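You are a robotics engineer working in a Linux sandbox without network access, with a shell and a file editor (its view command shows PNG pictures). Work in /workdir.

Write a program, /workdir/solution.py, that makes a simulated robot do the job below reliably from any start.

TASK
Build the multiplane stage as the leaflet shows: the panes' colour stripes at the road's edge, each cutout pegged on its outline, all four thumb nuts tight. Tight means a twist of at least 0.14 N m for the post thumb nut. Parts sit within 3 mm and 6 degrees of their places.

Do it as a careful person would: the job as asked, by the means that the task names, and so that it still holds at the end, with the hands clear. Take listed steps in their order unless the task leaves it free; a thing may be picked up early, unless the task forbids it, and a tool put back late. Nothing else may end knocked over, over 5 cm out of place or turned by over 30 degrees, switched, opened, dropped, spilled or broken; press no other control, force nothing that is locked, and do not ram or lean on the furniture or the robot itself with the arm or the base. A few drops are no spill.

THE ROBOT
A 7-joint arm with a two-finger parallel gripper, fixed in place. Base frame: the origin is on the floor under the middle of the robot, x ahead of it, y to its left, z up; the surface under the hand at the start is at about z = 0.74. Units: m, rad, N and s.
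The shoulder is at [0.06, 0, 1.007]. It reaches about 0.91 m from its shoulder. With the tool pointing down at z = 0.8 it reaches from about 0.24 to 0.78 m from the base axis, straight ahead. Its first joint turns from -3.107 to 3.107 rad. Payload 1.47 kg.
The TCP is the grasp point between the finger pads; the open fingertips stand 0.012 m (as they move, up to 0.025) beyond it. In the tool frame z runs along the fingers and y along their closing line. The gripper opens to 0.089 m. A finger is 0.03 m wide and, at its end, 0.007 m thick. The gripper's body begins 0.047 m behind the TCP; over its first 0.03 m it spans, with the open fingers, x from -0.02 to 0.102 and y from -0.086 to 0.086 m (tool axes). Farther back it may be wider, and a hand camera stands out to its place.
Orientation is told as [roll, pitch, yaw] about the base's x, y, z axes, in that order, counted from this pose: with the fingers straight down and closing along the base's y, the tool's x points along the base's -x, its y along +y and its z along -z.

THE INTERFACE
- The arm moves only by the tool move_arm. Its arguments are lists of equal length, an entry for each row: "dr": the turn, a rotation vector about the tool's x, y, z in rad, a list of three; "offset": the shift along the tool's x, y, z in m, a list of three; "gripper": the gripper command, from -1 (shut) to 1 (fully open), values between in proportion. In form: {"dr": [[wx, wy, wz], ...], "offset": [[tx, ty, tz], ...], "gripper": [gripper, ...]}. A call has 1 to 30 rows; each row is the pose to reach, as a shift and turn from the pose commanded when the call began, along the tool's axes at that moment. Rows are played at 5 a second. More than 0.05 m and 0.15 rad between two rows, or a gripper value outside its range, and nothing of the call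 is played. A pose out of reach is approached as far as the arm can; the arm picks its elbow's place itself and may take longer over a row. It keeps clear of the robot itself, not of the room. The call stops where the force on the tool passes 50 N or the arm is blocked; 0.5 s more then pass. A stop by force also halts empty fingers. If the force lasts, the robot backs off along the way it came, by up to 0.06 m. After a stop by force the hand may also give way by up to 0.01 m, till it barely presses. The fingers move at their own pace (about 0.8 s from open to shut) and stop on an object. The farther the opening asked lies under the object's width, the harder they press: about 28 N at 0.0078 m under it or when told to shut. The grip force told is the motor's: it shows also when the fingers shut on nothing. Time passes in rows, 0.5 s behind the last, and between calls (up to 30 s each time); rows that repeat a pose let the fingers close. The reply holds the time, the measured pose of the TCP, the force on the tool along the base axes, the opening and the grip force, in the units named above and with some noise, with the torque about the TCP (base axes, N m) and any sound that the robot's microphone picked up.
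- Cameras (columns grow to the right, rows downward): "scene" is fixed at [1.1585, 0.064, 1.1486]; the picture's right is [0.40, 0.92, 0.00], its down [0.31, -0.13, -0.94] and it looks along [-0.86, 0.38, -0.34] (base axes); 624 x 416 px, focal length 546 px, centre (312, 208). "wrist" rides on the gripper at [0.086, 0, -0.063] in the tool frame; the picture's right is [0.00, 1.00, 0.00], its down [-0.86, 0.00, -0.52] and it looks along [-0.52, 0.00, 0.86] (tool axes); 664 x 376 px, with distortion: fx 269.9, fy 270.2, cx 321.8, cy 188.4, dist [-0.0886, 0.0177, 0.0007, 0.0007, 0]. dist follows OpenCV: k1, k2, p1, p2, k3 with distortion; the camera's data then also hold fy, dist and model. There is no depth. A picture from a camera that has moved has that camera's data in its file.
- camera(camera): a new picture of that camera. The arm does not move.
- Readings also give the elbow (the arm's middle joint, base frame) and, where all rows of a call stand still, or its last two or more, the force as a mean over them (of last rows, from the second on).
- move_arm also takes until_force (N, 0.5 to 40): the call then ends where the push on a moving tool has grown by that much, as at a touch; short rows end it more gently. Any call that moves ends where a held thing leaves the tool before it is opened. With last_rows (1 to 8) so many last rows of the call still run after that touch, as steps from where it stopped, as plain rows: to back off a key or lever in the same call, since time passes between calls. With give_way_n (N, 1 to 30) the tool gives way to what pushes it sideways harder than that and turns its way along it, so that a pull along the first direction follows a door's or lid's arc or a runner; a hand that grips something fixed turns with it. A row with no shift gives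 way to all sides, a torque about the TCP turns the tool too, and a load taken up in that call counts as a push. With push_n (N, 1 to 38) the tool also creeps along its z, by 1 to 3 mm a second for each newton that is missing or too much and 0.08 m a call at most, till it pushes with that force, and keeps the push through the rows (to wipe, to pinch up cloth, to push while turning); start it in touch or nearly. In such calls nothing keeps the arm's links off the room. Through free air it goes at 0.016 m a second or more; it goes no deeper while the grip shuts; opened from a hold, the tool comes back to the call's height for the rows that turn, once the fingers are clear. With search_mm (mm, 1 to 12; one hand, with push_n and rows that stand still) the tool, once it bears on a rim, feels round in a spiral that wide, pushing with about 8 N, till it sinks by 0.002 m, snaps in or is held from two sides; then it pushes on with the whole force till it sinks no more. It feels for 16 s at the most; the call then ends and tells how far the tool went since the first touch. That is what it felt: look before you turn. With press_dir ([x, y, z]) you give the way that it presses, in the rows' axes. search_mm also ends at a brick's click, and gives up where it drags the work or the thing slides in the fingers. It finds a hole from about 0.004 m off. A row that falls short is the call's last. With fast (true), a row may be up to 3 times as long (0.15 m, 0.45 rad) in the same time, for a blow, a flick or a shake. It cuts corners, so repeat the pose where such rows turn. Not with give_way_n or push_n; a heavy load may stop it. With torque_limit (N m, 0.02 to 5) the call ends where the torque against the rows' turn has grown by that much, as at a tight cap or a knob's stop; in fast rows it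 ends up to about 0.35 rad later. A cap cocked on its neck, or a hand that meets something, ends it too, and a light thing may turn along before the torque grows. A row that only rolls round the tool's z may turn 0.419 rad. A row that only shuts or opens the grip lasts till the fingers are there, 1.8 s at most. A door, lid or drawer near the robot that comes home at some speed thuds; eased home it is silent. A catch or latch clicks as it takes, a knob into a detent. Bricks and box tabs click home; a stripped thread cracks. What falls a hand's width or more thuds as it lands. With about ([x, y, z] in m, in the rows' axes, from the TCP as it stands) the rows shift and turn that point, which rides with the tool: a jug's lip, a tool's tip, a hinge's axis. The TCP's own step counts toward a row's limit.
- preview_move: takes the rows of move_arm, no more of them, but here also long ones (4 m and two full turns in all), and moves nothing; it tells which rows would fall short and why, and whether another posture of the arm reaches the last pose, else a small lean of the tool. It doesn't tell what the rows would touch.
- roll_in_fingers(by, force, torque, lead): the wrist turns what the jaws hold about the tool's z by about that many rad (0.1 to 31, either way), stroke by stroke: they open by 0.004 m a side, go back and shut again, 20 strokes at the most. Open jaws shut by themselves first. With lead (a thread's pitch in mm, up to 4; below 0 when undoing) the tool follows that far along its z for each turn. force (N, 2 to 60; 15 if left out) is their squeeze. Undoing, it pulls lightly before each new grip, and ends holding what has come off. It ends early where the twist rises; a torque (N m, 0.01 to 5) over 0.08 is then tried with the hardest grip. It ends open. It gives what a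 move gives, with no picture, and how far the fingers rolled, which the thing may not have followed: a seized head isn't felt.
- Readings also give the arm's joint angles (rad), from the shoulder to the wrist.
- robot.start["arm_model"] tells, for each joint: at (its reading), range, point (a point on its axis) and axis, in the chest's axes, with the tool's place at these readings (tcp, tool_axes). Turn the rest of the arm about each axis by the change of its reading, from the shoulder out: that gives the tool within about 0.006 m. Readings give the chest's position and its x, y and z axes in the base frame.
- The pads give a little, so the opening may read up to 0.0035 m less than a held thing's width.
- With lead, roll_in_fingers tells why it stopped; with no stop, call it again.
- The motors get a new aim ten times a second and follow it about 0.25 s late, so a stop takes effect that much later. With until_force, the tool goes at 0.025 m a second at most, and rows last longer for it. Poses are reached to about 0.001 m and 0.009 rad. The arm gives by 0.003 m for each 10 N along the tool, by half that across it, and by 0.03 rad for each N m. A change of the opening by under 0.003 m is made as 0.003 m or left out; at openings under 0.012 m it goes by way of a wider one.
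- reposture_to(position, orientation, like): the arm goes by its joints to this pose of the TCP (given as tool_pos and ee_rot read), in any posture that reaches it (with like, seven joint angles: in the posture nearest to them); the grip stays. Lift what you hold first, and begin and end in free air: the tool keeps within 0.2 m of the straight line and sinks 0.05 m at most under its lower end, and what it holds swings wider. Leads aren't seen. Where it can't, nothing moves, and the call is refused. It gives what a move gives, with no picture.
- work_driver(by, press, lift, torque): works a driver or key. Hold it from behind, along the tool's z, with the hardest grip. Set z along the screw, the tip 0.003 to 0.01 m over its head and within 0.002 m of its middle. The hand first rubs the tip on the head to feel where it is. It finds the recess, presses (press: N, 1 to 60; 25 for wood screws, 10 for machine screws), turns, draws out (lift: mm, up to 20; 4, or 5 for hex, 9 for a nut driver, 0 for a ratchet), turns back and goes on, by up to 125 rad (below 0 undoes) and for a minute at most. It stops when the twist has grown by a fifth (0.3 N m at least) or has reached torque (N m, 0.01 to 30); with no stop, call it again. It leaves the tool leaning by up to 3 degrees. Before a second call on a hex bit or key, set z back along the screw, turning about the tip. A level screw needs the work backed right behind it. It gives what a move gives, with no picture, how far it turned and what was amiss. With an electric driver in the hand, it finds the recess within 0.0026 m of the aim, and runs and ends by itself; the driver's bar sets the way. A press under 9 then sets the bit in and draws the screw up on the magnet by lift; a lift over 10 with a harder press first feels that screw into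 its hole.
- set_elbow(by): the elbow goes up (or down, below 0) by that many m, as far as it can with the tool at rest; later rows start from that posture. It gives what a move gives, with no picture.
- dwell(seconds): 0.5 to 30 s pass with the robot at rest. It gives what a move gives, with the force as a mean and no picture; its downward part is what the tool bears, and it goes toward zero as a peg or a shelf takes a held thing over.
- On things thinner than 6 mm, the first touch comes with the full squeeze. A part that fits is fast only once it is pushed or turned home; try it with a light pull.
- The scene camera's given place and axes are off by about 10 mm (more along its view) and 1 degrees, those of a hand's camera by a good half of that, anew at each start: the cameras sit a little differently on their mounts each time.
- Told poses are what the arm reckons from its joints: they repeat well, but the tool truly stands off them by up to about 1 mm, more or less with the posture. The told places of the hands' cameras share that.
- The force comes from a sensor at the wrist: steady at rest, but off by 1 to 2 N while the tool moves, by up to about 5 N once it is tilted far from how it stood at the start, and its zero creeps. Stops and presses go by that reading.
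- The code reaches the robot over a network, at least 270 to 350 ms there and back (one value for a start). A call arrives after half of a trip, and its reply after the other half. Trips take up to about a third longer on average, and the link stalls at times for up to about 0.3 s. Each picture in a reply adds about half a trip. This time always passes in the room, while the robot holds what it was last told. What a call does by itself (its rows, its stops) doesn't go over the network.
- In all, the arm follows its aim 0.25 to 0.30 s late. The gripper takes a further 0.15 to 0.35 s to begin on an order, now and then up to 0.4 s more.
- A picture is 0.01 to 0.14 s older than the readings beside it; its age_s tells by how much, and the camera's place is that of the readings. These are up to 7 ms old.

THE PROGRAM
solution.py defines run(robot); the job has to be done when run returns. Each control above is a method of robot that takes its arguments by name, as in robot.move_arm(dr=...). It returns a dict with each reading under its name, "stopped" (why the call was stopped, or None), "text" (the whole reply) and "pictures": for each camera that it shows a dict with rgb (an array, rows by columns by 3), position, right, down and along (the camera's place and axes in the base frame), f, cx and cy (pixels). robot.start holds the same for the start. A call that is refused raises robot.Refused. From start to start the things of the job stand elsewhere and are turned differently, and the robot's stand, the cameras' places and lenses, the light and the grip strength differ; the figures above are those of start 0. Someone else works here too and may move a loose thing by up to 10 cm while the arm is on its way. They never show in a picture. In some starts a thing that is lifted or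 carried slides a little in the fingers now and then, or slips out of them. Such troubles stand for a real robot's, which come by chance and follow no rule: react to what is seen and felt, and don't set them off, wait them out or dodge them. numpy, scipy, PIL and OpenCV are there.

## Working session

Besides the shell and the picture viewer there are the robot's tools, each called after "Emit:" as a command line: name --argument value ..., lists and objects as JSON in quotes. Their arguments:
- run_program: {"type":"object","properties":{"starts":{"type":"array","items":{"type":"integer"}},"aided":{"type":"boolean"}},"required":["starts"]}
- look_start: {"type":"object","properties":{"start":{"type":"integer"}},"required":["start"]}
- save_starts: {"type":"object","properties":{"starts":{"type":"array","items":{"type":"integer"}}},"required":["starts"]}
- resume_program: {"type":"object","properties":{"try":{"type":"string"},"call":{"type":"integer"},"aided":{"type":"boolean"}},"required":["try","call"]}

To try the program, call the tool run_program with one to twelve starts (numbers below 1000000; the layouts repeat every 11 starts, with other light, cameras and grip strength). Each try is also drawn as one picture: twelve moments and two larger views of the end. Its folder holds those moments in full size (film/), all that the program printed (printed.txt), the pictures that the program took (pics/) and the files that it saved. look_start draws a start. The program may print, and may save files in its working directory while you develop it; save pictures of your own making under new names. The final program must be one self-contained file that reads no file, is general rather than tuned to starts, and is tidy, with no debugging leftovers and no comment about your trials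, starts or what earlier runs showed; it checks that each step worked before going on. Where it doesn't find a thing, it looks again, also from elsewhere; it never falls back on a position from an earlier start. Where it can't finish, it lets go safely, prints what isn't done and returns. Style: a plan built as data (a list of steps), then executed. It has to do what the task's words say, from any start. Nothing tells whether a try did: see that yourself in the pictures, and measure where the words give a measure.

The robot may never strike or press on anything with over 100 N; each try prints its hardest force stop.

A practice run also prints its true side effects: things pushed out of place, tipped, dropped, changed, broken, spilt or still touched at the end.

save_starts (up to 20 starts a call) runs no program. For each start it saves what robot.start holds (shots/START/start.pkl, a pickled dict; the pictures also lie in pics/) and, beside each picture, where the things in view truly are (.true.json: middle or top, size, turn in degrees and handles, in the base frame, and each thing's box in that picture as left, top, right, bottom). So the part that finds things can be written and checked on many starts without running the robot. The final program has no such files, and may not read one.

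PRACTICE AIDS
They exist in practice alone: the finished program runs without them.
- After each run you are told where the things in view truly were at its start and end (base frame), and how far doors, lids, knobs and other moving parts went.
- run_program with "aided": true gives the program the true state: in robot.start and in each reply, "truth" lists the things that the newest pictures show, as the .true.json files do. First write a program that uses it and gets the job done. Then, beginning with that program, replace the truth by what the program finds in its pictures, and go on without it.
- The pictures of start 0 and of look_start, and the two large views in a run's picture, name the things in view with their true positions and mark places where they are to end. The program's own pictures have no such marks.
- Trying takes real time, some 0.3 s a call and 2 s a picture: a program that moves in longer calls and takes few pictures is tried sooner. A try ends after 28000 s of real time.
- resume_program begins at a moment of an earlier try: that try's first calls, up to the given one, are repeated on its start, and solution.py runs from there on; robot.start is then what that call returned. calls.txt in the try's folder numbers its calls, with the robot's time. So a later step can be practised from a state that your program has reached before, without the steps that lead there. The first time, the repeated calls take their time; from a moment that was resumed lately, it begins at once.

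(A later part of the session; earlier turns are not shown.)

View /workdir/tmp/a.png

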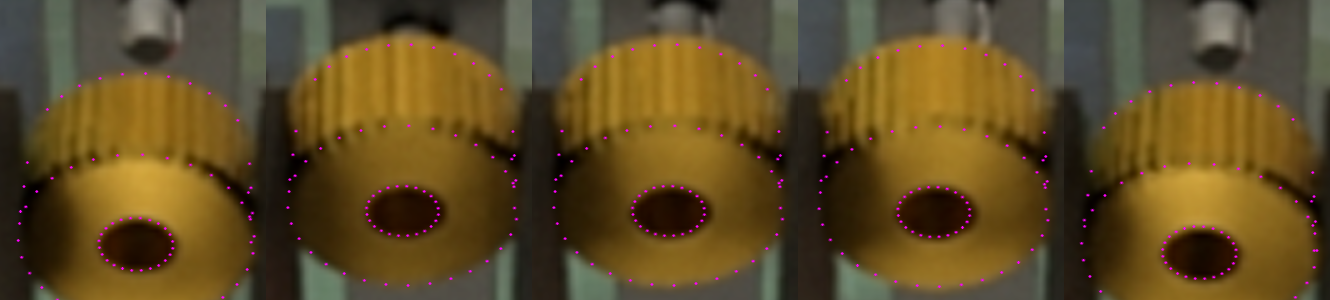

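```bash
cd /workdir; ls; ls src dev; wc src/*; ls runs | tail -15
```

```text
dev
pics
runs
shots
solution.py
src
start0
tmp
dev:
ba.py
build.py
cal0.py
cal1.py
cal2.py
cal3.py
cam.py
common.py
data.py
devlog.py
dropdata.py
e2.py
e3.py
e_tmp.py
ed.py
exlib.py
lg.sh
mock.py
pv.py
s_.py
sheet.py
shp.py
t_a.py
t_bare.py
t_bark.py
t_base.py
t_cant.py
t_drop.py
t_edge.py
t_edge2.py
t_fing.py
t_hold.py
t_hold2.py
t_hold3.py
t_iso.py
t_lev.py
t_mos.py
t_mount.py
t_mount2.py
t_ng.py
t_nut.py
t_nut9.py
t_pal.py
t_plan.py
t_re.py
t_show.py
t_side.py
t_stat.py
t_sun.py
t_sur.py
t_table.py
t_top.py
t_tree.py
t_turn.py
t_turn2.py
t_turn3.py
t_ud.py
t_zoom.py
up.py
wa.py
x1.py
x2.py
x3.py
x4.py
x5.py
x6.py
x7.py

src:
10_core.py
20_shapes.py
22_plan.py
25_search.py
27_judge.py
30_arm.py
40_world.py
50_grips.py
60_scout.py
70_build.py
   301   1732  13772 src/10_core.py
   269   2119  15861 src/20_shapes.py
    37    165   1344 src/22_plan.py
   108    840   6576 src/25_search.py
   137   1007   7367 src/27_judge.py
   264   1503  12131 src/30_arm.py
   166    964   7997 src/40_world.py
   263   2070  14929 src/50_grips.py
   284   1984  16521 src/60_scout.py
   433   2517  21178 src/70_build.py
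  2262  14901 117676 total
026_start300
026_start302
026_start94
027_start103
027_start104
027_start105
027_start106
027_start107
027_start108
027_start109
027_start110
027_start111
027_start112
027_start113
027_start114
```

```bash
cd /workdir; cat src/70_build*
```

```text
# ---------------------------------------------------------------- building

HOVER = 3 * MM
SNUG, TIGHT, TWIST = 0.12, 0.14, 0.22
PITCH, FREE_TURN, SWEEP, SWING, TWISTS = 1.0 * MM, 30.0, 0.031, 2.3, 14
ATTEMPTS, FETCHES = 10, 7
NO_GRIP = "the fingers missed the nut"


def guide_points(shape):
    """The holes or pegs by which a part finds its seat."""
    if shape.kind == "cutout":
        return np.c_[shape.pegs * MM, np.full(2, -shape.height)]
    xs, ys = {"pane": (POST_X, POST_Y), "riser": (0, POST_Y), "nut": (0, 0)}[shape.kind]
    return np.array([(x * MM, y * MM, -shape.height) for x in (-xs, xs) for y in (-ys, ys)])


def probes(shape):
    """Offsets from its seat at which to offer a part, till it goes in."""
    turns = [flat(0, 0, 0, turn * DEG) for turn in (7, -7, 14, -14, 22, -22) if shape.hides_pegs]
    return [np.eye(4)] * 2 + turns + [flat(*xy, 0) for xy in circle(0, 0, 1.4 * MM, count=6)[[0, 3, 1, 4, 2, 5]]]


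def is_in_seat(shape, T, seat):
    """Whether a part at T sits in a seat; a nut may still be on its way down the thread."""
    error, folds = difference(T, seat), 0 if shape.hides_pegs else shape.folds
    if shape.kind == "nut":
        return np.hypot(*error[:2]) < 2.7 * MM and -2 * MM < error[2] < 9 * MM and tilt_of(T) < 0.2
    return np.linalg.norm(error[:3]) < 2.7 * MM and tilt_of(T) < 4 * DEG and abs(wrap(folds * (yaw_of(T) - yaw_of(seat)))) <= folds * 5 * DEG


def twist_reached(stop):
    """The twist at which the rolling of a nut ended, from the reason given."""
    figure = re.search(r"about ([\d.]+) N m", stop)
    return float(figure[1]) if figure else TWIST * ("rose to the torque" in stop)


class Builder(Scout):
    """Carries out the steps of the plan."""

    def __init__(self, robot):
        super().__init__(robot)
        self.remaining, self.grip, self.turned = list(PLAN), None, 0.0
        self.mishaps = (Trouble, robot.Refused, ValueError, IndexError)

    # ---- taking and letting go

    def reach_for(self, part, grip):
        """Brings the open fingers round a part, looking at it twice on the way in; returns the grip as it then is."""
        arm, name, views = self.arm, part.shape.name, []
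        self.rise()
        arm.width = min(FULL_OPENING, grip.opening)
        self.travel(self.aloft(nudged(grip.tool, STANDOFF * grip.way_in + 0.05 * grip.lift), grip.lift))
        for standoff in (STANDOFF, 0.025):
            views.append(arm.look())
            self.refit(part, views)
            before, grip = grip.tool, grip_for(grip.way, part.T)
            turn = np.linalg.norm(difference(grip.tool, before)[3:])
            if turn > 0.8 or Site(self.world, part, part.T, UNDER_WAY).taking(grip) == np.inf:
                raise Rethink(f"the {name} lies otherwise than it seemed")
            self.go(nudged(grip.tool, standoff * grip.way_in), step=0.025)
        if arm.slide(grip.tool[:3, 3] - arm.aim[:3, 3], 4, 4 * MM):
            short = (arm.T[:3, 3] - grip.tool[:3, 3]) @ grip.way_in
            log("approach stopped", short * 1000)
            self.go(nudged(arm.aim, (MM if short < 1.5 * MM else STANDOFF) * grip.way_in), step=0.02)
            if short >= 1.5 * MM:
                self.lose(part, "has something in the way of the fingers")
        return grip

    def take(self, part, grip):
        """Picks a part up and sees how it sits in the fingers."""
        arm = self.arm
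        log("TAKE", part.shape.name, inv(self.world.stage) @ part.T, grip)
        self.world.failures.append((part.T[:3, 3], grip.way))
        grip = self.reach_for(part, grip)
        miss = inv(arm.T) @ grip.tool
        arm.set_opening(0)
        log("gripped", arm.opening, grip.width, difference(miss, np.eye(4)) * 1000)
        if not -4.5 * MM < arm.opening - grip.width < 3 * MM:
            arm.set_opening(min(FULL_OPENING, max(grip.opening, arm.opening + 4 * MM)))
            self.go(nudged(arm.aim, STANDOFF * grip.way_in), step=0.02)
            self.lose(part, "was not gripped as meant")
        self.gripped = [nudged(miss @ hold, (0, -miss[1, 3], 0)) for hold in grip.holds]
        self.held, self.hold, self.grip = part, self.gripped[0], grip
        self.go(raised(arm.aim, 6 * MM), step=3 * MM)
        self.rise(grip.lift)
        self.refit_hold(arm.look(), askew=bool(grip.way.skew or grip.way.roll))

    def let_go(self):
        """Opens the fingers a little and draws them away upwards."""
        arm, part = self.arm, self.held
        part.T = arm.T @ self.hold
        arm.set_opening(min(FULL_OPENING, arm.opening + MM + RELEASE_GAP))
        self.held = None
        self.go(nudged(arm.aim, 0.02 * upward(arm.aim)), step=5 * MM)
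        self.rise()

    def lower(self, by, force, step):
        """Lowers the load till it bears on something; tells whether it does."""
        arm = self.arm
        bottom = arm.aim[2, 3] - by
        while arm.aim[2, 3] > bottom + 0.5 * MM:
            before = arm.T[2, 3]
            stopped = arm.slide((0, 0, bottom - arm.aim[2, 3]), force, step)
            log("lower", stopped, (arm.T[2, 3] - bottom) * 1000, np.array(arm.reading["ft_force"]), arm.reading["ft_torque"])
            self.check_load(stopped and "left the tool" in arm.reading["text"])
            if not stopped or before - arm.T[2, 3] < 0.5 * MM:
                return stopped
        return False

    def put_down(self, T, insist=False):
        """Sets the load down at a pose on the table. Unless it insists, it keeps hold where the load meets something too soon."""
        arm = self.arm
        log("PUT DOWN", inv(self.world.stage) @ T)
        self.travel(drawn_in(raised(T, 0.035) @ inv(self.hold), MM))
        self.refit_hold(arm.look())
        self.go(drawn_in(raised(T, 0.03) @ inv(self.hold), MM), step=0.01)
        self.lower(0.022, 3, 5 * MM) or self.lower(0.013, 2, 1.5 * MM)
        height = (arm.T @ self.hold)[2, 3] - T[2, 3]
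        log("put down at", height * 1000)
        if insist or height < 7 * MM + self.held.shape.radius / 8:
            self.go(raised(arm.aim, 0.5 * MM))
            self.let_go()

    def put_back(self):
        """Sets the load down with the hand where it took it."""
        self.put_down(self.grip.tool @ self.hold, insist=True)

    # ---- moving a part to where it can be taken better

    def outlook(self, part):
        """The step in which a part will be built in, and the world as it will be by then."""
        index = [step.part for step in self.remaining].index(part.shape.name)
        return self.remaining[index], self.world.after(self.remaining[:index])

    def fetch(self, part):
        """Moves a part to a place from which it can be taken to its seat, or turns it nearer to face up."""
        grip = choose_grip(self.world, part)[1]
        if not grip:
            return self.make_room(part)
        place = choose_rest(self.world, part, grip, grip.holds[0], *self.outlook(part))
        if place is None:
            self.world.failures.append((part.T[:3, 3], grip.way))
            raise Rethink(f"there's no place to set the {part.shape.name} down")
        self.take(part, grip)
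        self.set_aside(place)

    def set_aside(self, place=None):
        """Sets the load down at the place, or at another, or else where it was; then sees how it has come to lie."""
        world, part = self.world, self.held
        for _ in range(3):
            if place is None or Site(world, part, place, UNDER_WAY).lowering(place @ inv(self.hold), self.grip.width, 0) == np.inf:
                place = choose_rest(world, part, self.grip, self.hold, *self.outlook(part))
            if place is None:
                break
            with suppress(Rethink):
                self.put_down(place)
            if not self.held:
                return self.review(part)
            world.block(place, part.shape)
            place = None
        self.put_back()
        self.review(part)

    def review(self, part):
        """Sees how a part that was just let go has come to lie. A disc that was let go tipped and
        stands level has its pegs across the axis that it was tipped about."""
        shape, released = part.shape, resting(part.shape, part.T)
        fit = self.inspect(shape, landed(shape, released), part)
        if not fit:
            self.lose(part, "isn't where it was set down")
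        part.T = self.world.settled(shape, fit.T)
        if shape.hides_pegs:
            stands_level = tilt_of(part.T) < 0.2 and abs(tilt_of(released) - DISC_TIP) < 0.1
            if stands_level:
                part.T = flat(*part.T[:3, 3], yaw_of(released) + np.pi / 2)
            part.pegs_known = stands_level or 0.2 < tilt_of(part.T) < FALLEN

    def make_room(self, part):
        """Moves away the nearest of the loose things that hem a part in."""
        near, part.needs_room = cKDTree(part.points), True
        gaps = {other: near.query(other.points)[0].min() for other in self.world.loose if other is not part and other.shape.kind != "pane"}
        for other in sorted(gaps, key=gaps.get):
            if gaps[other] < NEIGHBOURHOOD and choose_grip(self.world, other)[1]:
                return self.fetch(other)
        self.lose(part, "can't be gripped where it lies")

    def clear_the_way(self):
        """Fetches the parts for later steps that lie on others, or that the growing stage would keep the hand from."""
        world = self.world
        for part, limit in itertools.product(world.loose, (EASY, 2 * EASY, 2 * EASY, 2 * EASY)):
            step, later = self.outlook(part)
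            if step is not self.remaining[0] and part.shape.kind != "pane":
                hemmed_in = np.linalg.norm(part.T[:2, 3] - world.stage[:2, 3]) < 0.2 and not choose_grip(later, part, step, limit=limit)[1]
                if (hemmed_in or world.is_perched(part)) and choose_grip(world, part)[1]:
                    self.fetch(part)

    # ---- seating

    def support(self, step, view):
        """The stage's frame as the step's part finds it: a cutout goes by the pane that it stands on."""
        self.follow_stage(view)
        if SHAPES[step.part].kind != "cutout":
            return self.world.stage
        pane = [part for part in self.world.built if part.shape.kind == "pane"][-1]
        over = [part for part in self.world.built if part.seat[2, 3] > pane.seat[2, 3]]
        fit = fit_edges(pane.shape.edges, pane.T, [self.masked(view, over)], (MM, MM, 0.3 * MM, 0.002, 0.002, 0.01), (4, 3, 2, 2))
        log("pane", fit.score, difference(fit.T, pane.T) * 1000)
        return raised(fit.T, -pane.seat[2, 3])

    def insert(self, step):
        """Lowers the load into its seat, feeling round for it if need be; returns the seat."""
        arm, part, world = self.arm, self.held, self.world
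        shape, entry, width = part.shape, entry_of(step), arm.opening
        site = Site(world, part, world.stage @ seat_of(step), UNDER_WAY)
        cost, yaw = site.seating(self.hold, width, entry)
        if cost == np.inf:
            raise Rethink(f"the {shape.name} can't be seated as it is held")
        seat = seat_of(step) @ flat(0, 0, 0, yaw)
        log("INSERT", step, cost)
        self.travel(raised(world.stage @ seat, entry + 0.012) @ inv(self.hold))
        for probe in probes(shape):
            view = arm.look()
            self.refit_hold(view)
            goal = self.support(step, view) @ seat @ probe
            if Site(world, part, goal, UNDER_WAY).lowering(goal @ inv(self.hold), width, entry) == np.inf:
                log("probe skipped")
                continue
            hover = raised(goal, entry + HOVER) @ inv(self.hold)
            self.go(hover, step=0.01)
            error = arm.settle(hover, apply(self.hold, guide_points(shape)), 0.5 * MM if shape.kind == "nut" else 0.7 * MM, 4)
            log("settled", error * 1000)
            if self.press_home(shape, goal, entry):
                return seat
            self.go(raised(hover, 3 * MM), step=0.01)
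        raise Trouble(f"the {shape.name} would not go into its seat")

    def press_home(self, shape, goal, entry):
        """Lowers the load from just over its entry; tells whether it got down to the goal."""
        def height():
            return (self.arm.T @ self.hold)[2, 3] - goal[2, 3]

        if shape.kind == "nut":
            self.lower(HOVER + 7 * MM, 2, MM)
            log("nut at", height() * 1000)
            return self.start_thread()
        self.lower(HOVER + 7 * MM, 1.5 if shape.kind == "pane" else 2, MM)
        log("entered", (height() - entry) * 1000)
        if height() > entry - 2.5 * MM:
            return False
        if height() > 7 * MM:
            self.lower(height() - 4 * MM, 5, 4 * MM)
        if height() > -0.5 * MM:
            self.lower(height() + 2.5 * MM, 4, 1.5 * MM)
        log("home", difference(self.arm.T @ self.hold, goal) * 1000)
        return height() < 2.2 * MM

    # ---- screwing

    def start_thread(self):
        """Gives the nut in the fingers a first turn on its post; tells whether a light pull then finds it fast."""
        arm = self.arm
        self.turned = arm.roll_to(SWING, PITCH, torque_limit=SNUG)
        top = arm.aim[2, 3] + 5 * MM
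        fast = all(arm.slide((0, 0, top - arm.aim[2, 3]), 3, MM) for _ in range(2))
        log("pulled", self.turned, fast, (arm.T[2, 3] - top) * 1000 + 5, np.array(arm.reading["ft_force"]))
        return fast

    def regrip(self, tips, angle):
        """Takes a nut on its post anew, with the last joint at the angle; tells whether the fingers have it."""
        arm, width = self.arm, 2 * NUT_RADIUS * MM
        arm.set_opening(width + 8 * MM)
        self.go(raised(arm.aim, 7 * MM))
        arm.roll_to(angle)
        tool = tips @ flat(0, 0, -tip_reach(width), yaw_of(inv(tips) @ arm.T))
        self.go(raised(tool, 7 * MM), raised(tool, 2 * MM), tool, step=0.01)
        arm.set_opening(0)
        state("shut", arm, tips)  # dev
        return abs(arm.opening - width) < 4 * MM

    def twist(self, tips, angle, by):
        """Takes a nut anew and rolls it on by so much; returns why that ended early, if it did."""
        arm = self.arm
        if not self.regrip(tips, angle):
            return NO_GRIP
        reply = arm.adopt(arm.robot.roll_in_fingers(by=by, force=15, torque=TWIST, lead=PITCH / MM))
        arm.width = arm.opening
        state("tightened %.1f of %.1f" % (reply["fingers rolled"], by), arm, tips)  # dev
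        return reply["stopped"] or ""

    def screw_down(self, nut, seat, axes):
        """Runs a nut down its post with long strokes and then tightens it. The fingers sweep all round, so
        their tips stay over what stands near the post. Where that leaves them little of the nut, only a
        short twist with a deep grip counts, while that thing is in the gap between the fingers."""
        arm = self.arm
        around = self.world.obstacles(seat[:3, 3], nut)
        distance = np.linalg.norm(around[:, :2] - seat[:2, 3], axis=1)
        neighbour = around[np.argmax(np.where((distance > 8 * MM) & (distance < SWEEP), around[:, 2] - 0.05 * distance, 0))]
        floor, deepest = neighbour[2] + SWEEP * np.sin(tilt_of(axes)), seat[2, 3] - 7 * MM

        def tips(clearance):
            return pose((*seat[:2, 3], max(floor + clearance, deepest)), axes)

        log("SCREW", (nut.T[2, 3] - seat[2, 3]) * 1000, (floor - seat[2, 3]) * 1000, tilt_of(axes) / DEG, tilt_of(arm.aim) / DEG)
        while self.turned < FREE_TURN and self.regrip(tips(2.6 * MM), -SWING):
            self.turned += arm.roll_to(SWING, PITCH, torque_limit=SNUG)
            state("rolled %.1f" % self.turned, arm, tips(2.6 * MM))  # dev
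            if arm.reading["stopped"]:
                break
        for _ in range(TWISTS):
            stop = self.twist(tips(1.4 * MM), -1.0, 3)
            if stop and neighbour[2] > deepest:
                x, y, _ = (neighbour - seat[:3, 3]) @ arm.T[:3, :3]
                stop = self.twist(tips(-np.inf), (arm.roll + np.arctan2(y, x) - 0.1 + SWING) % np.pi - SWING, 0.4)
            if twist_reached(stop) >= 1.2 * TIGHT:
                return
            if stop == NO_GRIP:
                break
        arm.set_opening(2 * NUT_RADIUS * MM + 8 * MM)
        self.lose(nut, "doesn't get tight")

    def check_seat(self, part, seat):
        """Draws the hand away, and counts the part as built in if it is seen in its seat."""
        world, shape = self.world, part.shape
        self.rise()
        view = self.masked(self.arm.look(), [other for other in world.built if other.seat[2, 3] >= seat[2, 3] - MM])
        fit = sighting(shape, world.stage @ seat, [view], (1.5 * MM, 1.5 * MM, 0.7 * MM, 0.01, 0.01, 0.04), (5, 4, 3, 2, 2))
        log("seated?", shape.name, fit.merit, fit.score, difference(inv(world.stage) @ fit.T, seat) * 1000)
        if fit.merit < DOUBTFUL and fit.score < CLEAR or not is_in_seat(shape, fit.T, world.stage @ seat):
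            self.lose(part, "isn't seen in its seat")
        self.build_in(part, fit.T, seat)

    def build_in(self, part, T, seat):
        seen = inv(self.world.stage) @ T
        part.seat = flat(*seen[:2, 3], seat[2, 3], yaw_of(seen))
        self.world.move_stage(self.world.stage)

    def finish(self, part, step):
        """Ends a step whose part was found in its seat: a nut there is never lifted, only tightened."""
        world = self.world
        log("FINISH", step)
        if part.shape.kind != "nut":
            return self.build_in(part, part.T, seat_of(step))
        grip = choose_grip(world, part, step)[1]
        if not grip:
            raise Trouble("the thumb nut on its post can't be reached")
        self.rise()
        self.arm.width = grip.width + 0.012
        self.travel(raised(grip.tool, 0.03))
        self.follow_stage(self.arm.look())
        seat = world.stage @ seat_of(step)
        self.go(nudged(grip.tool, (*(seat[:2, 3] - part.T[:2, 3]), 0.01)), step=0.01)
        self.screw_down(part, seat, grip.tool[:3, :3])
        self.check_seat(part, seat_of(step))

    def bring(self, part, grip, step):
        """Takes a part to its seat and leaves it there; a nut is tightened."""
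        arm = self.arm
        self.take(part, grip)
        seat = self.insert(step)
        if part.shape.kind == "nut":
            part.T, self.held = arm.T @ self.hold, None
            self.screw_down(part, self.world.stage @ seat, (self.world.stage @ seat @ inv(self.grip.holds[0]))[:3, :3])
        else:
            self.let_go()
        self.check_seat(part, seat)

    # ---- steps

    def install(self, step):
        """Brings a part to its seat, by way of better places and postures if need be."""
        world = self.world
        for fetched in range(FETCHES):
            parts = [part for part in world.loose if part.shape.name == step.part]
            if not parts:
                raise Trouble(f"no {step.part} was found")
            for part in parts:
                if is_in_seat(part.shape, part.T, world.stage @ seat_of(step)):
                    return self.finish(part, step)
            parts = [part for part in parts if world.is_perched(part)] or parts
            (cost, grip), part = min(((choose_grip(world, part, step, limit=12), part) for part in parts), key=lambda choice: choice[0][0])
            log("STEP", step, cost)
            if grip and part.pegs_known and (cost < EASY or fetched or not choose_grip(world, part, limit=cost - 4)[1]):
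                return self.bring(part, grip, step)
            self.fetch(part)
        raise Trouble(f"the {step.part} can't be taken to its seat")

    def carry_out(self, step):
        """Does a step. After any trouble it frees the hand, takes stock and tries again."""
        trouble, self.turned = None, 0.0
        for _ in range(ATTEMPTS):
            try:
                if self.held:
                    self.set_aside()
                if trouble and not isinstance(trouble, Rethink):
                    self.rise()
                    self.arm.width = FULL_OPENING
                    self.survey()
                if trouble or len(self.remaining) == len(PLAN):
                    self.clear_the_way()
                self.install(step)
                return self.remaining.pop(0)
            except self.mishaps as new:
                trouble = new
                log("TROUBLE", new)
        raise trouble

    def withdraw(self):
        """Sets down what is still held and takes the hand clear."""
        try:
            if self.held:
                self.put_back()
            self.rise()
            self.arm.width = FULL_OPENING
            self.go(drawn_in(raised(self.arm.aim, 0.06)))
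        except self.mishaps as trouble:
            print(f"The hand could not be taken clear: {trouble}.")


def run(robot):
    builder = Builder(robot)
    dev_start(builder)  # dev
    try:
        builder.first_survey()
        for step in PLAN:
            builder.carry_out(step)
        print("The stage is built and its four nuts are tight.")
    except builder.mishaps as trouble:
        print(f"Stopped, because {trouble}. Not done: {', '.join(step.part for step in builder.remaining)}.")
    builder.withdraw()
    dev_end(builder)  # dev
```

```bash
cd /workdir; export OMP_NUM_THREADS=1; python dev/build.py dev; cd dev; (timeout 560 python mock.py 7 2 0.15 > ../tmp/mock_a.txt 2>&1 &) ; (timeout 560 python mock.py 10 5 0.15 > ../tmp/mock_b.txt 2>&1 &); cd ..; cat src/10_core.py src/22_plan.py src/30_arm.py
```

```text
2308 lines
import copy
import itertools
import re
from collections import Counter, deque, namedtuple
from contextlib import suppress
from functools import cache, cached_property

import cv2
import numpy as np
from scipy import ndimage
from scipy.spatial import ConvexHull, cKDTree
from scipy.spatial.transform import Rotation

MM = 0.001
DEG = np.pi / 180
UP = np.array([0.0, 0.0, 1.0])


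# ---------------------------------------------------------------- poses (4 x 4)

def pose(xyz=(0, 0, 0), turn=(0, 0, 0)):
    """A pose from a place and a rotation vector or matrix."""
    T = np.eye(4)
    turn = np.asarray(turn, float)
    T[:3, :3] = turn if turn.ndim == 2 else cv2.Rodrigues(turn)[0]
    T[:3, 3] = xyz
    return T


def flat(x, y, z, yaw=0.0):
    return pose((x, y, z), (0, 0, yaw))


def inv(T):
    return pose(-T[:3, :3].T @ T[:3, 3], T[:3, :3].T)


def apply(T, points):
    return np.asarray(points) @ T[:3, :3].T + T[:3, 3]


def rotvec(R):
    return Rotation.from_matrix(R[:3, :3]).as_rotvec()


def nudged(T, shift=(0, 0, 0), turn=(0, 0, 0)):
    """T shifted, and turned about its own origin, along the outer axes."""
    return pose(T[:3, 3] + shift, pose(turn=turn)[:3, :3] @ T[:3, :3])


def raised(T, by):
    return nudged(T, (0, 0, by))


def difference(A, B):
    """The shift and turn that nudge B onto A."""
    return np.r_[A[:3, 3] - B[:3, 3], rotvec(A[:3, :3] @ B[:3, :3].T)]


def wrap(angle):
    return (angle + np.pi) % (2 * np.pi) - np.pi


def yaw_of(T):
    return np.arctan2(T[1, 0] - T[0, 1], T[0, 0] + T[1, 1])


def tilt_of(T):
    return np.arccos(np.clip(T[2, 2], -1, 1))


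def unit(v):
    v = np.asarray(v, float)
    return v / np.maximum(np.linalg.norm(v, axis=-1, keepdims=True), 1e-12)


# ---------------------------------------------------------------- pictures

class View:
    """A picture with its camera. `eye` is the camera's true pose in its told pose."""

    def __init__(self, picture, eye=None):
        self.image = np.asarray(picture["rgb"], np.float32)
        axes = np.array([picture["right"], picture["down"], picture["along"]], float).T
        self.told = pose(picture["position"], Rotation.from_matrix(axes).as_matrix())
        self.eye = np.eye(4) if eye is None else eye
        self.focal = np.array([picture["f"], picture.get("fy", picture["f"])], float)
        self.centre = np.array([picture["cx"], picture["cy"]], float) - 0.5
        self.lens = np.array(picture.get("dist", np.zeros(5)), float)
        self.clear_to = np.full(self.image.shape[:2], np.inf, np.float32)

    @property
    def pose(self):
        return self.told @ self.eye

    @property
    def place(self):
        return self.pose[:3, 3]

    def project(self, points):
        """Pixels of points in the base frame; far off the picture for those behind it."""
        q = apply(inv(self.pose), points)
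        depth = np.maximum(q[..., 2], 1e-4)
        x, y = np.clip(q[..., 0] / depth, -3, 3), np.clip(q[..., 1] / depth, -3, 3)
        k1, k2, p1, p2, k3 = self.lens
        r2 = x * x + y * y
        scale = 1 + r2 * (k1 + r2 * (k2 + r2 * k3))
        bent = np.stack([x * scale + 2 * p1 * x * y + p2 * (r2 + 2 * x * x),
                         y * scale + p1 * (r2 + 2 * y * y) + 2 * p2 * x * y], -1)
        return np.where((r2 < 4)[..., None], bent * self.focal + self.centre, -999.0)

    def rays(self, pixels):
        pixels = np.asarray(pixels, float)
        K = np.array([[self.focal[0], 0, self.centre[0]], [0, self.focal[1], self.centre[1]], [0, 0, 1]])
        xy = cv2.undistortPointsIter(pixels.reshape(-1, 1, 2), K, self.lens, None, None, (3, 20, 1e-6))
        rays = np.c_[xy.reshape(-1, 2), np.ones(len(xy))] @ self.pose[:3, :3].T
        return unit(rays).reshape(pixels.shape[:-1] + (3,))

    def on_level(self, pixels, z):
        rays = self.rays(pixels)
        return self.place + rays * ((z - self.place[2]) / np.minimum(rays[..., 2], -1e-3))[..., None]

    @cached_property
    def ray_grid(self):
        rows, columns = self.clear_to.shape
        return self.rays(np.stack(np.meshgrid(np.arange(0.5, columns, 2), np.arange(0.5, rows, 2)), -1))

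    def hidden_by(self, T, boxes):
        """A copy that doesn't see behind the boxes, which are given by their low and high corners in T."""
        inverse = 1 / (self.ray_grid @ T[:3, :3] + 1e-9).astype(np.float32).transpose(2, 0, 1)
        nearest = np.full(inverse.shape[1:], np.inf, np.float32)
        for corners in (boxes - apply(inv(T), self.place)).astype(np.float32):
            a, b = corners[:, :, None, None] * inverse
            enter, leave = np.minimum(a, b).max(0), np.maximum(a, b).min(0)
            nearest = np.where((enter < leave) & (enter > 0), np.minimum(nearest, enter), nearest)
        view = copy.copy(self)
        view.clear_to = np.minimum(self.clear_to, cv2.resize(nearest, self.clear_to.shape[::-1], interpolation=cv2.INTER_NEAREST))
        return view

    def shows(self, points, pixels=None, margin=3):
        pixels = self.project(points) if pixels is None else pixels
        rows, columns = self.clear_to.shape
        u, v = np.rint(pixels[..., 0]).astype(int), np.rint(pixels[..., 1]).astype(int)
        inside = (u >= margin) & (u < columns - margin) & (v >= margin) & (v < rows - margin)
        distance = np.linalg.norm(points - self.place, axis=-1)
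        return inside & (distance < self.clear_to[np.clip(v, 0, rows - 1), np.clip(u, 0, columns - 1)] + 2 * MM)

    def sample(self, pixels, image=None, how=cv2.INTER_LINEAR):
        pixels = pixels.astype(np.float32)
        return cv2.remap(self.image if image is None else image, pixels[..., 0], pixels[..., 1],
                         how, borderMode=cv2.BORDER_REPLICATE)


# ---------------------------------------------------------------- edge models and their fit

STEP, CONTOUR, BRIGHT_LINE, DARK_INSIDE, BRIGHT_INSIDE = range(5)


def circle(x, y, radius, start=0.0, end=360.0, count=32):
    angles = np.linspace(start, end, count, endpoint=end - start < 360) * DEG
    return np.c_[x + radius * np.cos(angles), y + radius * np.sin(angles)]


def rectangle(x, y, length, width):
    return np.array([(-1, -1), (1, -1), (1, 1), (-1, 1)]) * (length / 2, width / 2) + (x, y)


def walk(corners, spacing, closed=True):
    """Evenly spaced points along a polygon, and its direction at each."""
    corners = np.asarray(corners, float)
    corners = np.vstack([corners, corners[:1]]) if closed else corners
    sides = np.diff(corners, axis=0)
    ends = np.r_[0, np.cumsum(np.linalg.norm(sides, axis=1))]
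    count = max(2, round(ends[-1] / spacing))
    s = (np.arange(count) + 0.5) * ends[-1] / count
    index = np.searchsorted(ends, s) - 1
    along = unit(sides)[index]
    return corners[index] + along * (s - ends[index])[:, None], along


class Edges:
    """Points on a thing's edges. Polygons are given anticlockwise, in mm."""

    def __init__(self):
        self.point, self.along = np.zeros((0, 3)), np.zeros((0, 3))
        self.faces, self.kind, self.weight = np.zeros((0, 2, 3)), np.zeros(0, int), np.zeros(0)

    def add(self, point, along, face_a, face_b, kind, weight):
        count = len(point)
        faces = np.stack([np.broadcast_to(f, (count, 3)) for f in (face_a, face_b)], 1)
        self.point = np.vstack([self.point, point * MM])
        self.along = np.vstack([self.along, np.broadcast_to(along, (count, 3))])
        self.faces = np.vstack([self.faces, faces])
        self.kind = np.r_[self.kind, np.full(count, kind)]
        self.weight = np.r_[self.weight, np.full(count, weight)]
        return self

    def marking(self, corners, z, kind=STEP, closed=True, spacing=2.0, weight=1.0, face=UP):
        """Something printed on, or cut into, a level face."""
        xy, along = walk(corners, spacing, closed)
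        return self.add(np.c_[xy, np.full(len(xy), z)], np.c_[along, np.zeros(len(xy))], face, face, kind, weight)

    def uprights(self, xy, heights, face_a, face_b, kind, weight):
        """The corners of a prism or, as CONTOUR, the lines along which a round one may stand out."""
        for z in heights:
            self.add(np.c_[xy, np.full(len(xy), z)], UP, face_a, face_b, kind, weight)
        return self

    def prism(self, corners, foot, top, spacing=2.0, foot_weight=0.3):
        xy, along = walk(corners, spacing)
        along = np.c_[along, np.zeros(len(xy))]
        outward = np.cross(along, UP)
        self.add(np.c_[xy, np.full(len(xy), top)], along, UP, outward, STEP, 1.0)
        return self.add(np.c_[xy, np.full(len(xy), foot)], along, -UP, outward, STEP, foot_weight)

    def seen(self, T, view):
        """Which points a view shows, their pixels, and the picture's direction across the edge."""
        points = apply(T, self.point)
        sight = unit(apply(inv(T), view.place) - self.point)
        pixels = view.project(points)
        facing = np.einsum("nij,nj->ni", self.faces, sight).max(1)
        facing = np.where(self.kind == CONTOUR, np.abs(facing) < 0.2, facing > 0.25)
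        index = np.flatnonzero(facing & (np.abs((self.along * sight).sum(1)) < 0.87) & view.shows(points, pixels))
        ahead = view.project(points[index] + 0.3 * MM * self.along[index] @ T[:3, :3].T)
        along = unit(ahead - pixels[index])
        return index, pixels[index], np.c_[-along[:, 1], along[:, 0]]


def feel_edges(view, pixels, outward, kind, reach):
    """For each point, the shift in pixels to its likeliest edge, and that edge's contrast."""
    steps = np.arange(-2 * reach - 5, 2 * reach + 6) * 0.5
    along = outward[:, ::-1] * (1, -1)
    line = pixels[:, None] + steps[None, :, None] * outward[:, None]
    profile = sum(view.sample(line + side * along[:, None], how=cv2.INTER_CUBIC) for side in (-1, 0, 1)) / 3
    profile = ndimage.gaussian_filter1d(profile, 0.8, axis=1)
    slope = profile[:, 4:-2] - profile[:, 2:-4]
    ridge = profile[:, 3:-3] - np.maximum(profile[:, 6:], profile[:, :-6])
    bump = profile[:, 3:-3] - (profile[:, 6:] + profile[:, :-6]) / 2
    kind = kind[:, None]
    response = np.select(
        [kind == BRIGHT_LINE, kind == DARK_INSIDE, kind == BRIGHT_INSIDE],
        [bump.mean(2) * (ridge.mean(2) > -0.3 * bump.mean(2)), slope.mean(2), -slope.mean(2)],
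        np.sqrt((slope ** 2).mean(2)))
    response = np.maximum(response, 0)
    steps = steps[4:-4]
    left, middle, right = response[:, :-2], response[:, 1:-1], response[:, 2:]
    merit = np.sqrt(middle) * (middle >= left) * (middle > right) * np.exp(-0.7 * (steps / reach) ** 2)
    rows, best = np.arange(len(merit)), merit.argmax(1)
    a, b, c = left[rows, best], middle[rows, best], right[rows, best]
    shift = steps[best] + 0.25 * np.clip((a - c) / np.minimum(a - 2 * b + c, -1e-6), -1, 1)
    return shift, b * (merit[rows, best] > 0)


class Fit:
    """A fitted pose: `score` is the share of the edges in view that lie on edges of the pictures."""

    def __init__(self, T, score, count, spread):
        self.T, self.score, self.count, self.spread = T, score, count, spread


def fit_edges(edges, T, views, sigma, reaches=(6, 4, 3, 2, 2), prior=None, axes=np.eye(3), eye_sigma=None):
    """Moves the pose T till the edges lie on those of the views. `sigma` tells how far, along and
    about the axes, it may well be from the prior. Each of several views may be a little off its
    told place. With eye_sigma the camera's mount is fitted too."""
    prior, count = T if prior is None else prior, len(views)
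    slack = np.zeros((count, 3))
    stiffness = np.diag(1 / np.r_[sigma, eye_sigma or [1e-6] * 6, [0.5 * MM if count > 1 else 1e-6] * (3 * count)] ** 2)
    stiffness[:6, :6] = np.kron(np.eye(2), axes) @ stiffness[:6, :6] @ np.kron(np.eye(2), axes.T)
    for reach in reaches:
        rows, shifts, trusts, weights = [], [], [], []
        for k, view in enumerate(views):
            seeming = nudged(T, slack[k])
            index, pixels, outward = edges.seen(seeming, view)
            if len(index) < 3:
                continue
            shift, contrast = feel_edges(view, pixels, outward, edges.kind[index], reach)
            points = apply(seeming, edges.point[index])
            push = ((view.project(points[:, None] + 1e-5 * np.eye(3)) - pixels[:, None]) @ outward[..., None])[..., 0] / 1e-5
            row = np.zeros((len(index), len(stiffness)))
            row[:, :3] = row[:, 12 + 3 * k:15 + 3 * k] = push
            row[:, 3:6] = np.cross(points - seeming[:3, 3], push)
            if eye_sigma:
                row[:, 6:12] = -np.c_[push, np.cross(points - view.place, push)] @ np.kron(np.eye(2), view.pose[:3, :3])
            rows.append(row)
            shifts.append(shift)
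            trusts.append(contrast ** 2 / (contrast ** 2 + 5.0 ** 2))
            weights.append(edges.weight[index])
        if not rows:
            return Fit(T, 0.0, 0, np.asarray(sigma, float))
        J, shift, trust, weight = (np.concatenate(a) for a in (rows, shifts, trusts, weights))
        offset = np.r_[difference(T, prior), difference(views[0].eye, np.eye(4)) * bool(eye_sigma), slack.ravel()]
        step = np.zeros(len(offset))
        for width in np.array([1.0, 0.6, 0.4, 0.3]) * reach:
            w = weight * trust / (1 + ((shift - J @ step) / width) ** 2) ** 2 / reach ** 2
            information = J.T @ (J * w[:, None]) + stiffness
            step = np.linalg.solve(information, J.T @ (w * shift) - stiffness @ offset)
        T, slack = nudged(T, step[:3], step[3:6]), slack + step[12:].reshape(-1, 3)
        if eye_sigma:
            views[0].eye[:] = views[0].eye @ pose(step[6:9], step[9:12])
    agreement = trust * np.exp(-0.5 * ((shift - J @ step) / 0.6) ** 2)
    return Fit(T, weight @ agreement / weight.sum(), weight.sum(), np.sqrt(np.diag(np.linalg.inv(information)))[:6])


# ---------------------------------------------------------------- the plan (mm)
# Each step names a part and the place of its upper face on the stage, in the leaflet's order.

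Step = namedtuple("Step", "part x y z")
PLAN = [
    Step("tall riser", POST_X, 0, 30),
    Step("tall riser", -POST_X, 0, 30),
    Step("blue pane", 0, 0, 33),
    Step("sun", *OUTLINES["blue"]["sun"], 41),
    Step("cloud", *OUTLINES["blue"]["cloud"], 41),
    Step("medium riser", POST_X, 0, 57),
    Step("medium riser", -POST_X, 0, 57),
    Step("green pane", 0, 0, 60),
    Step("tree", *OUTLINES["green"]["tree"], 68),
    Step("house", *OUTLINES["green"]["house"], 68),
    Step("low riser", POST_X, 0, 78),
    Step("low riser", -POST_X, 0, 78),
    Step("purple pane", 0, 0, 81),
    Step("ramp", *OUTLINES["purple"]["ramp"], 89),
    Step("cat", *OUTLINES["purple"]["cat"], 89),
    Step("thumb nut", -POST_X, -POST_Y, 94),
    Step("thumb nut", POST_X, POST_Y, 94),
    Step("thumb nut", -POST_X, POST_Y, 94),
    Step("thumb nut", POST_X, -POST_Y, 94),
]


def seat_of(step):
    return flat(step.x * MM, step.y * MM, step.z * MM)


def entry_of(step):
    """How far over its seat a part meets the posts or the pane."""
    shape = SHAPES[step.part]
    return PEG_LENGTH * MM if shape.kind == "cutout" else (POST_HEIGHT - step.z) * MM + shape.height


# ---------------------------------------------------------------- the arm

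FINGERS_DOWN = np.diag([-1.0, 1.0, -1.0])
MOUNT = pose((0.086, 0, -0.063), [[0, -0.8558, -0.5173], [1, 0, 0], [0, -0.5173, 0.8558]])
SHOULDER = np.array([0.06, 0.0, 1.007])
UPPER_ARM, FOREARM, FOREARM_DROOP, WRIST_OFFSET, HAND_LENGTH = 0.2976, 0.3511, 12.8 * DEG, 0.076, 0.2467
FULL_OPENING, FINGER_WIDTH = 0.089, 0.030
# A finger's thickness between two distances from its tip, and the corners of the gripper's parts, in mm.
FINGER_PROFILE = np.array([(7, 0, 5), (10, 5, 10), (14, 10, 24), (18, 24, 36), (22, 36, 45), (28, 45, 52),
                           (40, 52, 59), (53, 59, 110)]) * MM
BODY_BOXES = np.array([((-22, -53, -80), (22, 53, -46)), ((-32, -53, -100), (32, 53, -62)),
                       ((-58, -20, -125), (0, 20, -80)), ((-42, -53, -290), (42, 53, -100)),
                       ((66, -20, -100), (112, 20, -50)), ((30, -8, -145), (95, 8, -75))]) * MM
FELL_SHORT = "the arm fell short"


class Trouble(Exception):
    """A step did not come off."""


class Rethink(Trouble):
    """A step has to be planned anew, though nothing has been touched."""


def tool_axes(yaw, lean=0.0, roll=0.0):
    """Fingers down at this yaw, leaning towards the camera's side, and rolled towards one finger."""
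    return Rotation.from_euler("yxz", (lean, roll, yaw)).as_matrix() @ FINGERS_DOWN


def tool_yaw(T):
    return yaw_of(T[:3, :3] @ FINGERS_DOWN)


def bearing(point):
    return np.arctan2(point[1] - SHOULDER[1], point[0] - SHOULDER[0])


def tip_reach(opening):
    """How far the fingertips stand beyond the TCP."""
    return np.sqrt(0.056 ** 2 - ((opening - 0.017) / 2) ** 2) - 0.03085


def wrist_pose(T):
    """The reach to spare for a tool pose, and about where the last joint then stands."""
    flange = T[:3, 3] - HAND_LENGTH * T[:3, 2] - SHOULDER
    outward = unit(flange - (flange @ T[:3, 2]) * T[:3, 2])
    spare = UPPER_ARM + FOREARM - np.linalg.norm(flange - WRIST_OFFSET * outward)
    return spare, np.arctan2(-outward @ T[:3, 1], outward @ T[:3, 0])


def wrist_swing(T):
    """About how far the forearm has to roll for a tool pose, with the elbow up."""
    flange = T[:3, 3] - HAND_LENGTH * T[:3, 2] - SHOULDER
    wrist = flange - WRIST_OFFSET * unit(flange - (flange @ T[:3, 2]) * T[:3, 2])
    span, ahead = np.linalg.norm(wrist), unit(wrist * (1, 1, 0))
    pitch = (np.arcsin(wrist[2] / span) - FOREARM_DROOP
             - np.arccos(np.clip((span ** 2 + FOREARM ** 2 - UPPER_ARM ** 2) / (2 * span * FOREARM), -1, 1)))
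    return abs(np.arctan2(T[:3, 2] @ np.cross(UP, ahead), T[:3, 2] @ (np.sin(pitch) * ahead - np.cos(pitch) * UP)))


def can_reach(T, spare=0.004, twist=2.5):
    left, angle = wrist_pose(T)
    return left >= spare and abs(angle) <= twist


def drawn_in(T, spare=0.006):
    """The pose, shifted towards the robot as far as is needed to reach it."""
    for _ in range(4):
        missing = spare - wrist_pose(T)[0]
        if missing > 0:
            towards = unit((T[:3, 3] - HAND_LENGTH * T[:3, 2] - SHOULDER) * (1, 1, 0))
            T = nudged(T, -missing * towards)
    return T


def unwound_yaw(T):
    """The tool's yaw, counted so that it changes evenly within the range of the last joint."""
    middle = bearing(T[:3, 3] - HAND_LENGTH * T[:3, 2]) - np.pi
    return middle + wrap(tool_yaw(T) - middle)


def finger_boxes(opening):
    """The fingers as boxes in the tool's frame."""
    thickness, start, end = FINGER_PROFILE.T
    tip, inner, half = tip_reach(opening), np.full(len(start), opening / 2), np.full(len(start), FINGER_WIDTH / 2)
    outer = np.minimum(inner + thickness, 0.087)
    return np.vstack([np.stack([np.c_[-half, low, tip - end], np.c_[half, high, tip - start]], 1)
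                      for low, high in ((inner, outer), (-outer, -inner))])


def hand_boxes(opening):
    return np.vstack([finger_boxes(opening), BODY_BOXES])


def upward(T):
    """The way up within the plane of the pads."""
    return unit(UP - T[2, 1] * T[:3, 1])


def lowest(T, boxes):
    """The height of the lowest corner of boxes that ride with the pose."""
    return T[2, 3] + (boxes * T[2, :3]).min(1).sum(1).min()


def overlook(point, yaw, lean, distance):
    """A tool pose whose camera sees the point from this far, clear of the fingers."""
    for yaw, lean in [(yaw, lean)] + [(bearing(point) - np.pi, more * DEG) for more in (20, 30, 40, 50)]:
        axes = tool_axes(yaw, lean)
        T = pose(point - axes @ apply(MOUNT, distance * unit((0, -0.17, 1))), axes)
        if can_reach(T, spare=-0.03):
            break
    return drawn_in(T)


def between(A, B, pivot=(0, 0, 0), step=0.04, turn=0.13):
    """Tool poses from A to B. The pivot, a point that rides with the tool, goes straight."""
    yaw_a, yaw_b = unwound_yaw(A), unwound_yaw(B)
    lean_a, lean_b = (flat(0, 0, 0, -yaw)[:3, :3] @ T[:3, :3] for yaw, T in ((yaw_a, A), (yaw_b, B)))
    tilt, start, end = rotvec(lean_a.T @ lean_b), apply(A, pivot), apply(B, pivot)
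    angle = np.hypot(yaw_b - yaw_a, np.linalg.norm(tilt))
    count = int(max(1, np.ceil((np.linalg.norm(end - start) + angle * np.linalg.norm(pivot)) / step),
                    np.ceil(angle / turn)))
    poses = []
    for share in np.arange(1, count) / count:
        axes = flat(0, 0, 0, yaw_a + share * (yaw_b - yaw_a))[:3, :3] @ lean_a @ pose(turn=share * tilt)[:3, :3]
        poses.append(pose(start + share * (end - start) - axes @ pivot, axes))
    return poses + [B]


class Arm:
    """Moves by poses in the base frame, and keeps track of the pose last commanded."""

    def __init__(self, robot):
        self.robot, self.reading = robot, robot.start
        self.eye, self.gain, self.bias = np.eye(4), 1.0, np.zeros(6)
        self.width, self.mount_readings = FULL_OPENING, []
        self.first_view = self.look()
        self.aim = self.T

    @property
    def told(self):
        return pose(self.reading["tool_pos"], Rotation.from_euler("xyz", self.reading["ee_rot"]).as_matrix() @ FINGERS_DOWN)

    @property
    def T(self):
        return nudged(self.told, self.bias[:3], self.bias[3:])

    @property
    def opening(self):
        return self.reading["opening"]

    @property
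    def roll(self):
        return self.reading["joint angles"][6]

    def told_mount(self, view):
        """The camera's told pose on the tool. Its offset from the usual place turns with the hand, and so
        shows apart from the readings' own offset, which is level and stays put."""
        tool = view.told @ inv(MOUNT)
        self.mount_readings.append(np.c_[tool[:3, :3], np.eye(3), tool[:3, 3] - self.told[:3, 3]])
        rows = np.vstack(self.mount_readings[:40] + [np.c_[np.diag([0.1, 0.1, 0.1, 0.25, 0.25, 2]), np.zeros(6)]])
        return nudged(MOUNT, np.linalg.lstsq(rows[:, :6], rows[:, 6], rcond=None)[0][:3])

    def view_of(self, picture):
        view = View(picture, self.eye)
        view.image, view.tool = view.image * self.gain, view.told @ inv(self.told_mount(view))
        self.bias = difference(view.tool, self.told)
        return view.hidden_by(view.tool, np.vstack([finger_boxes(self.opening + MM), BODY_BOXES[:1]]))

    def look(self):
        return self.view_of(self.robot.camera(camera="wrist")["pictures"]["wrist"])

    def adopt(self, reply):
        """Takes over the reply of a call that moved the tool by itself."""
        self.reading = reply
        self.aim = self.T
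        return reply

    def play(self, poses, **options):
        """One call that plays the poses as rows."""
        rows = [inv(self.aim) @ T for T in poses]
        grip = float(np.clip(2 * self.width / FULL_OPENING - 1, -1, 1))
        self.reading = self.robot.move_arm(dr=[rotvec(row).tolist() for row in rows],
                                           offset=[row[:3, 3].tolist() for row in rows],
                                           gripper=[grip] * len(rows), **options)
        start, self.aim = self.aim, poses[-1]
        way = self.aim[:3, 3] - start[:3, 3]
        if self.reading["stopped"]:
            self.aim = nudged(start, unit(way) * (unit(way) @ (self.T[:3, 3] - start[:3, 3])))
        error = difference(self.T, self.aim)
        if np.linalg.norm(error[:3]) > 4 * MM or np.linalg.norm(error[3:]) > 0.025:
            log("off aim", error * 1000, self.reading["text"][-420:-120])
            self.aim = self.T
            return self.reading["stopped"] or (FELL_SHORT if "out of reach" in self.reading["text"] else None)
        if not options and np.linalg.norm(way) > 0.03:
            self.aim = nudged(self.aim, 0.2 * error[:3], 0.2 * error[3:])
        return self.reading["stopped"]

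    def follow(self, poses, **options):
        """Goes through closely spaced poses; returns why it was stopped, or None."""
        while poses:
            poses = between(self.aim, poses[0], step=0.049, turn=0.148) + poses[1:]
            stop = self.play(poses[:24], **options)
            if stop:
                return stop
            poses = poses[24:]
        return None

    def roll_to(self, angle, lead=0.0, **options):
        """Rolls the hand till its last joint stands at about the angle, going ahead by the lead for
        each turn; returns how far it rolled."""
        start, joint = self.T, self.roll
        turns = np.linspace(0, angle - joint, int(abs(angle - joint) / 0.4) + 2)[1:]
        self.play([self.aim @ flat(0, 0, lead * turn / (2 * np.pi), turn) for turn in turns], **options)
        return self.roll - joint + wrap(yaw_of(inv(start) @ self.T) - self.roll + joint)

    def straighten(self):
        """Brings the elbow back over the line to the hand if it has drifted aside. The hand has to be in free air."""
        q, T = self.reading["joint angles"], self.T
        heading = bearing(T[:3, 3] - HAND_LENGTH * T[:3, 2])
        if max(abs(q[0] - heading), abs(q[2])) > 0.7:
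            like = [float(angle) for angle in (heading, q[1] * np.cos(q[2]), 0, q[3], 0, q[5], wrist_pose(T)[1])]
            self.move(drawn_in(raised(self.aim, 0.03)))
            try:
                self.adopt(self.robot.reposture_to(position=self.reading["tool_pos"], orientation=self.reading["ee_rot"], like=like))
            except self.robot.Refused:
                self.adopt(self.robot.set_elbow(by=0.2))
            log("straightened", q, self.reading["joint angles"], self.reading["stopped"])

    def move(self, *goals, pivot=(0, 0, 0), step=0.04, **options):
        """Goes through the goals in straight lines, drawing in what lies out of reach between them."""
        poses = [self.aim]
        for goal in goals:
            leg = between(poses[-1], goal, pivot, step)
            for T in [drawn_in(T, 0.002) for T in leg[:-1]] + [goal]:
                poses += between(poses[-1], T, step=0.049, turn=0.148)
        return self.follow(poses[1:], **options)

    def slide(self, shift, force, step):
        """Shifts the tool slowly; tells whether it met something on the way."""
        count = int(np.ceil(np.linalg.norm(shift) / step))
        poses = [nudged(self.aim, np.asarray(shift) * k / count) for k in range(1, count + 1)]
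        return self.follow(poses, until_force=force) is not None

    def set_opening(self, width):
        self.width = width
        self.follow([self.aim] * 2)

    def wait(self):
        self.reading = self.robot.dwell(seconds=0.5)

    def settle(self, goal, points, tolerance=0.45 * MM, tries=6):
        """Brings the points, which ride with the tool, sideways onto their places for the goal pose.
        The joints stick over short ways, so each correction is run up to from above."""
        for _ in range(tries):
            error = np.linalg.norm((apply(self.T, points) - apply(goal, points))[:, :2], axis=1).max()
            if error < tolerance and abs(self.T[2, 3] - goal[2, 3]) < 1.5 * MM:
                break
            miss, offset = difference(goal, self.T), difference(self.aim, self.T)
            aim = nudged(self.aim, miss[:3] - 0.4 * offset[:3], miss[3:] - 0.4 * offset[3:])
            self.move(nudged(aim, (0, 0, 3 * MM), (0, 0, 0.012)), aim)
        return error
```

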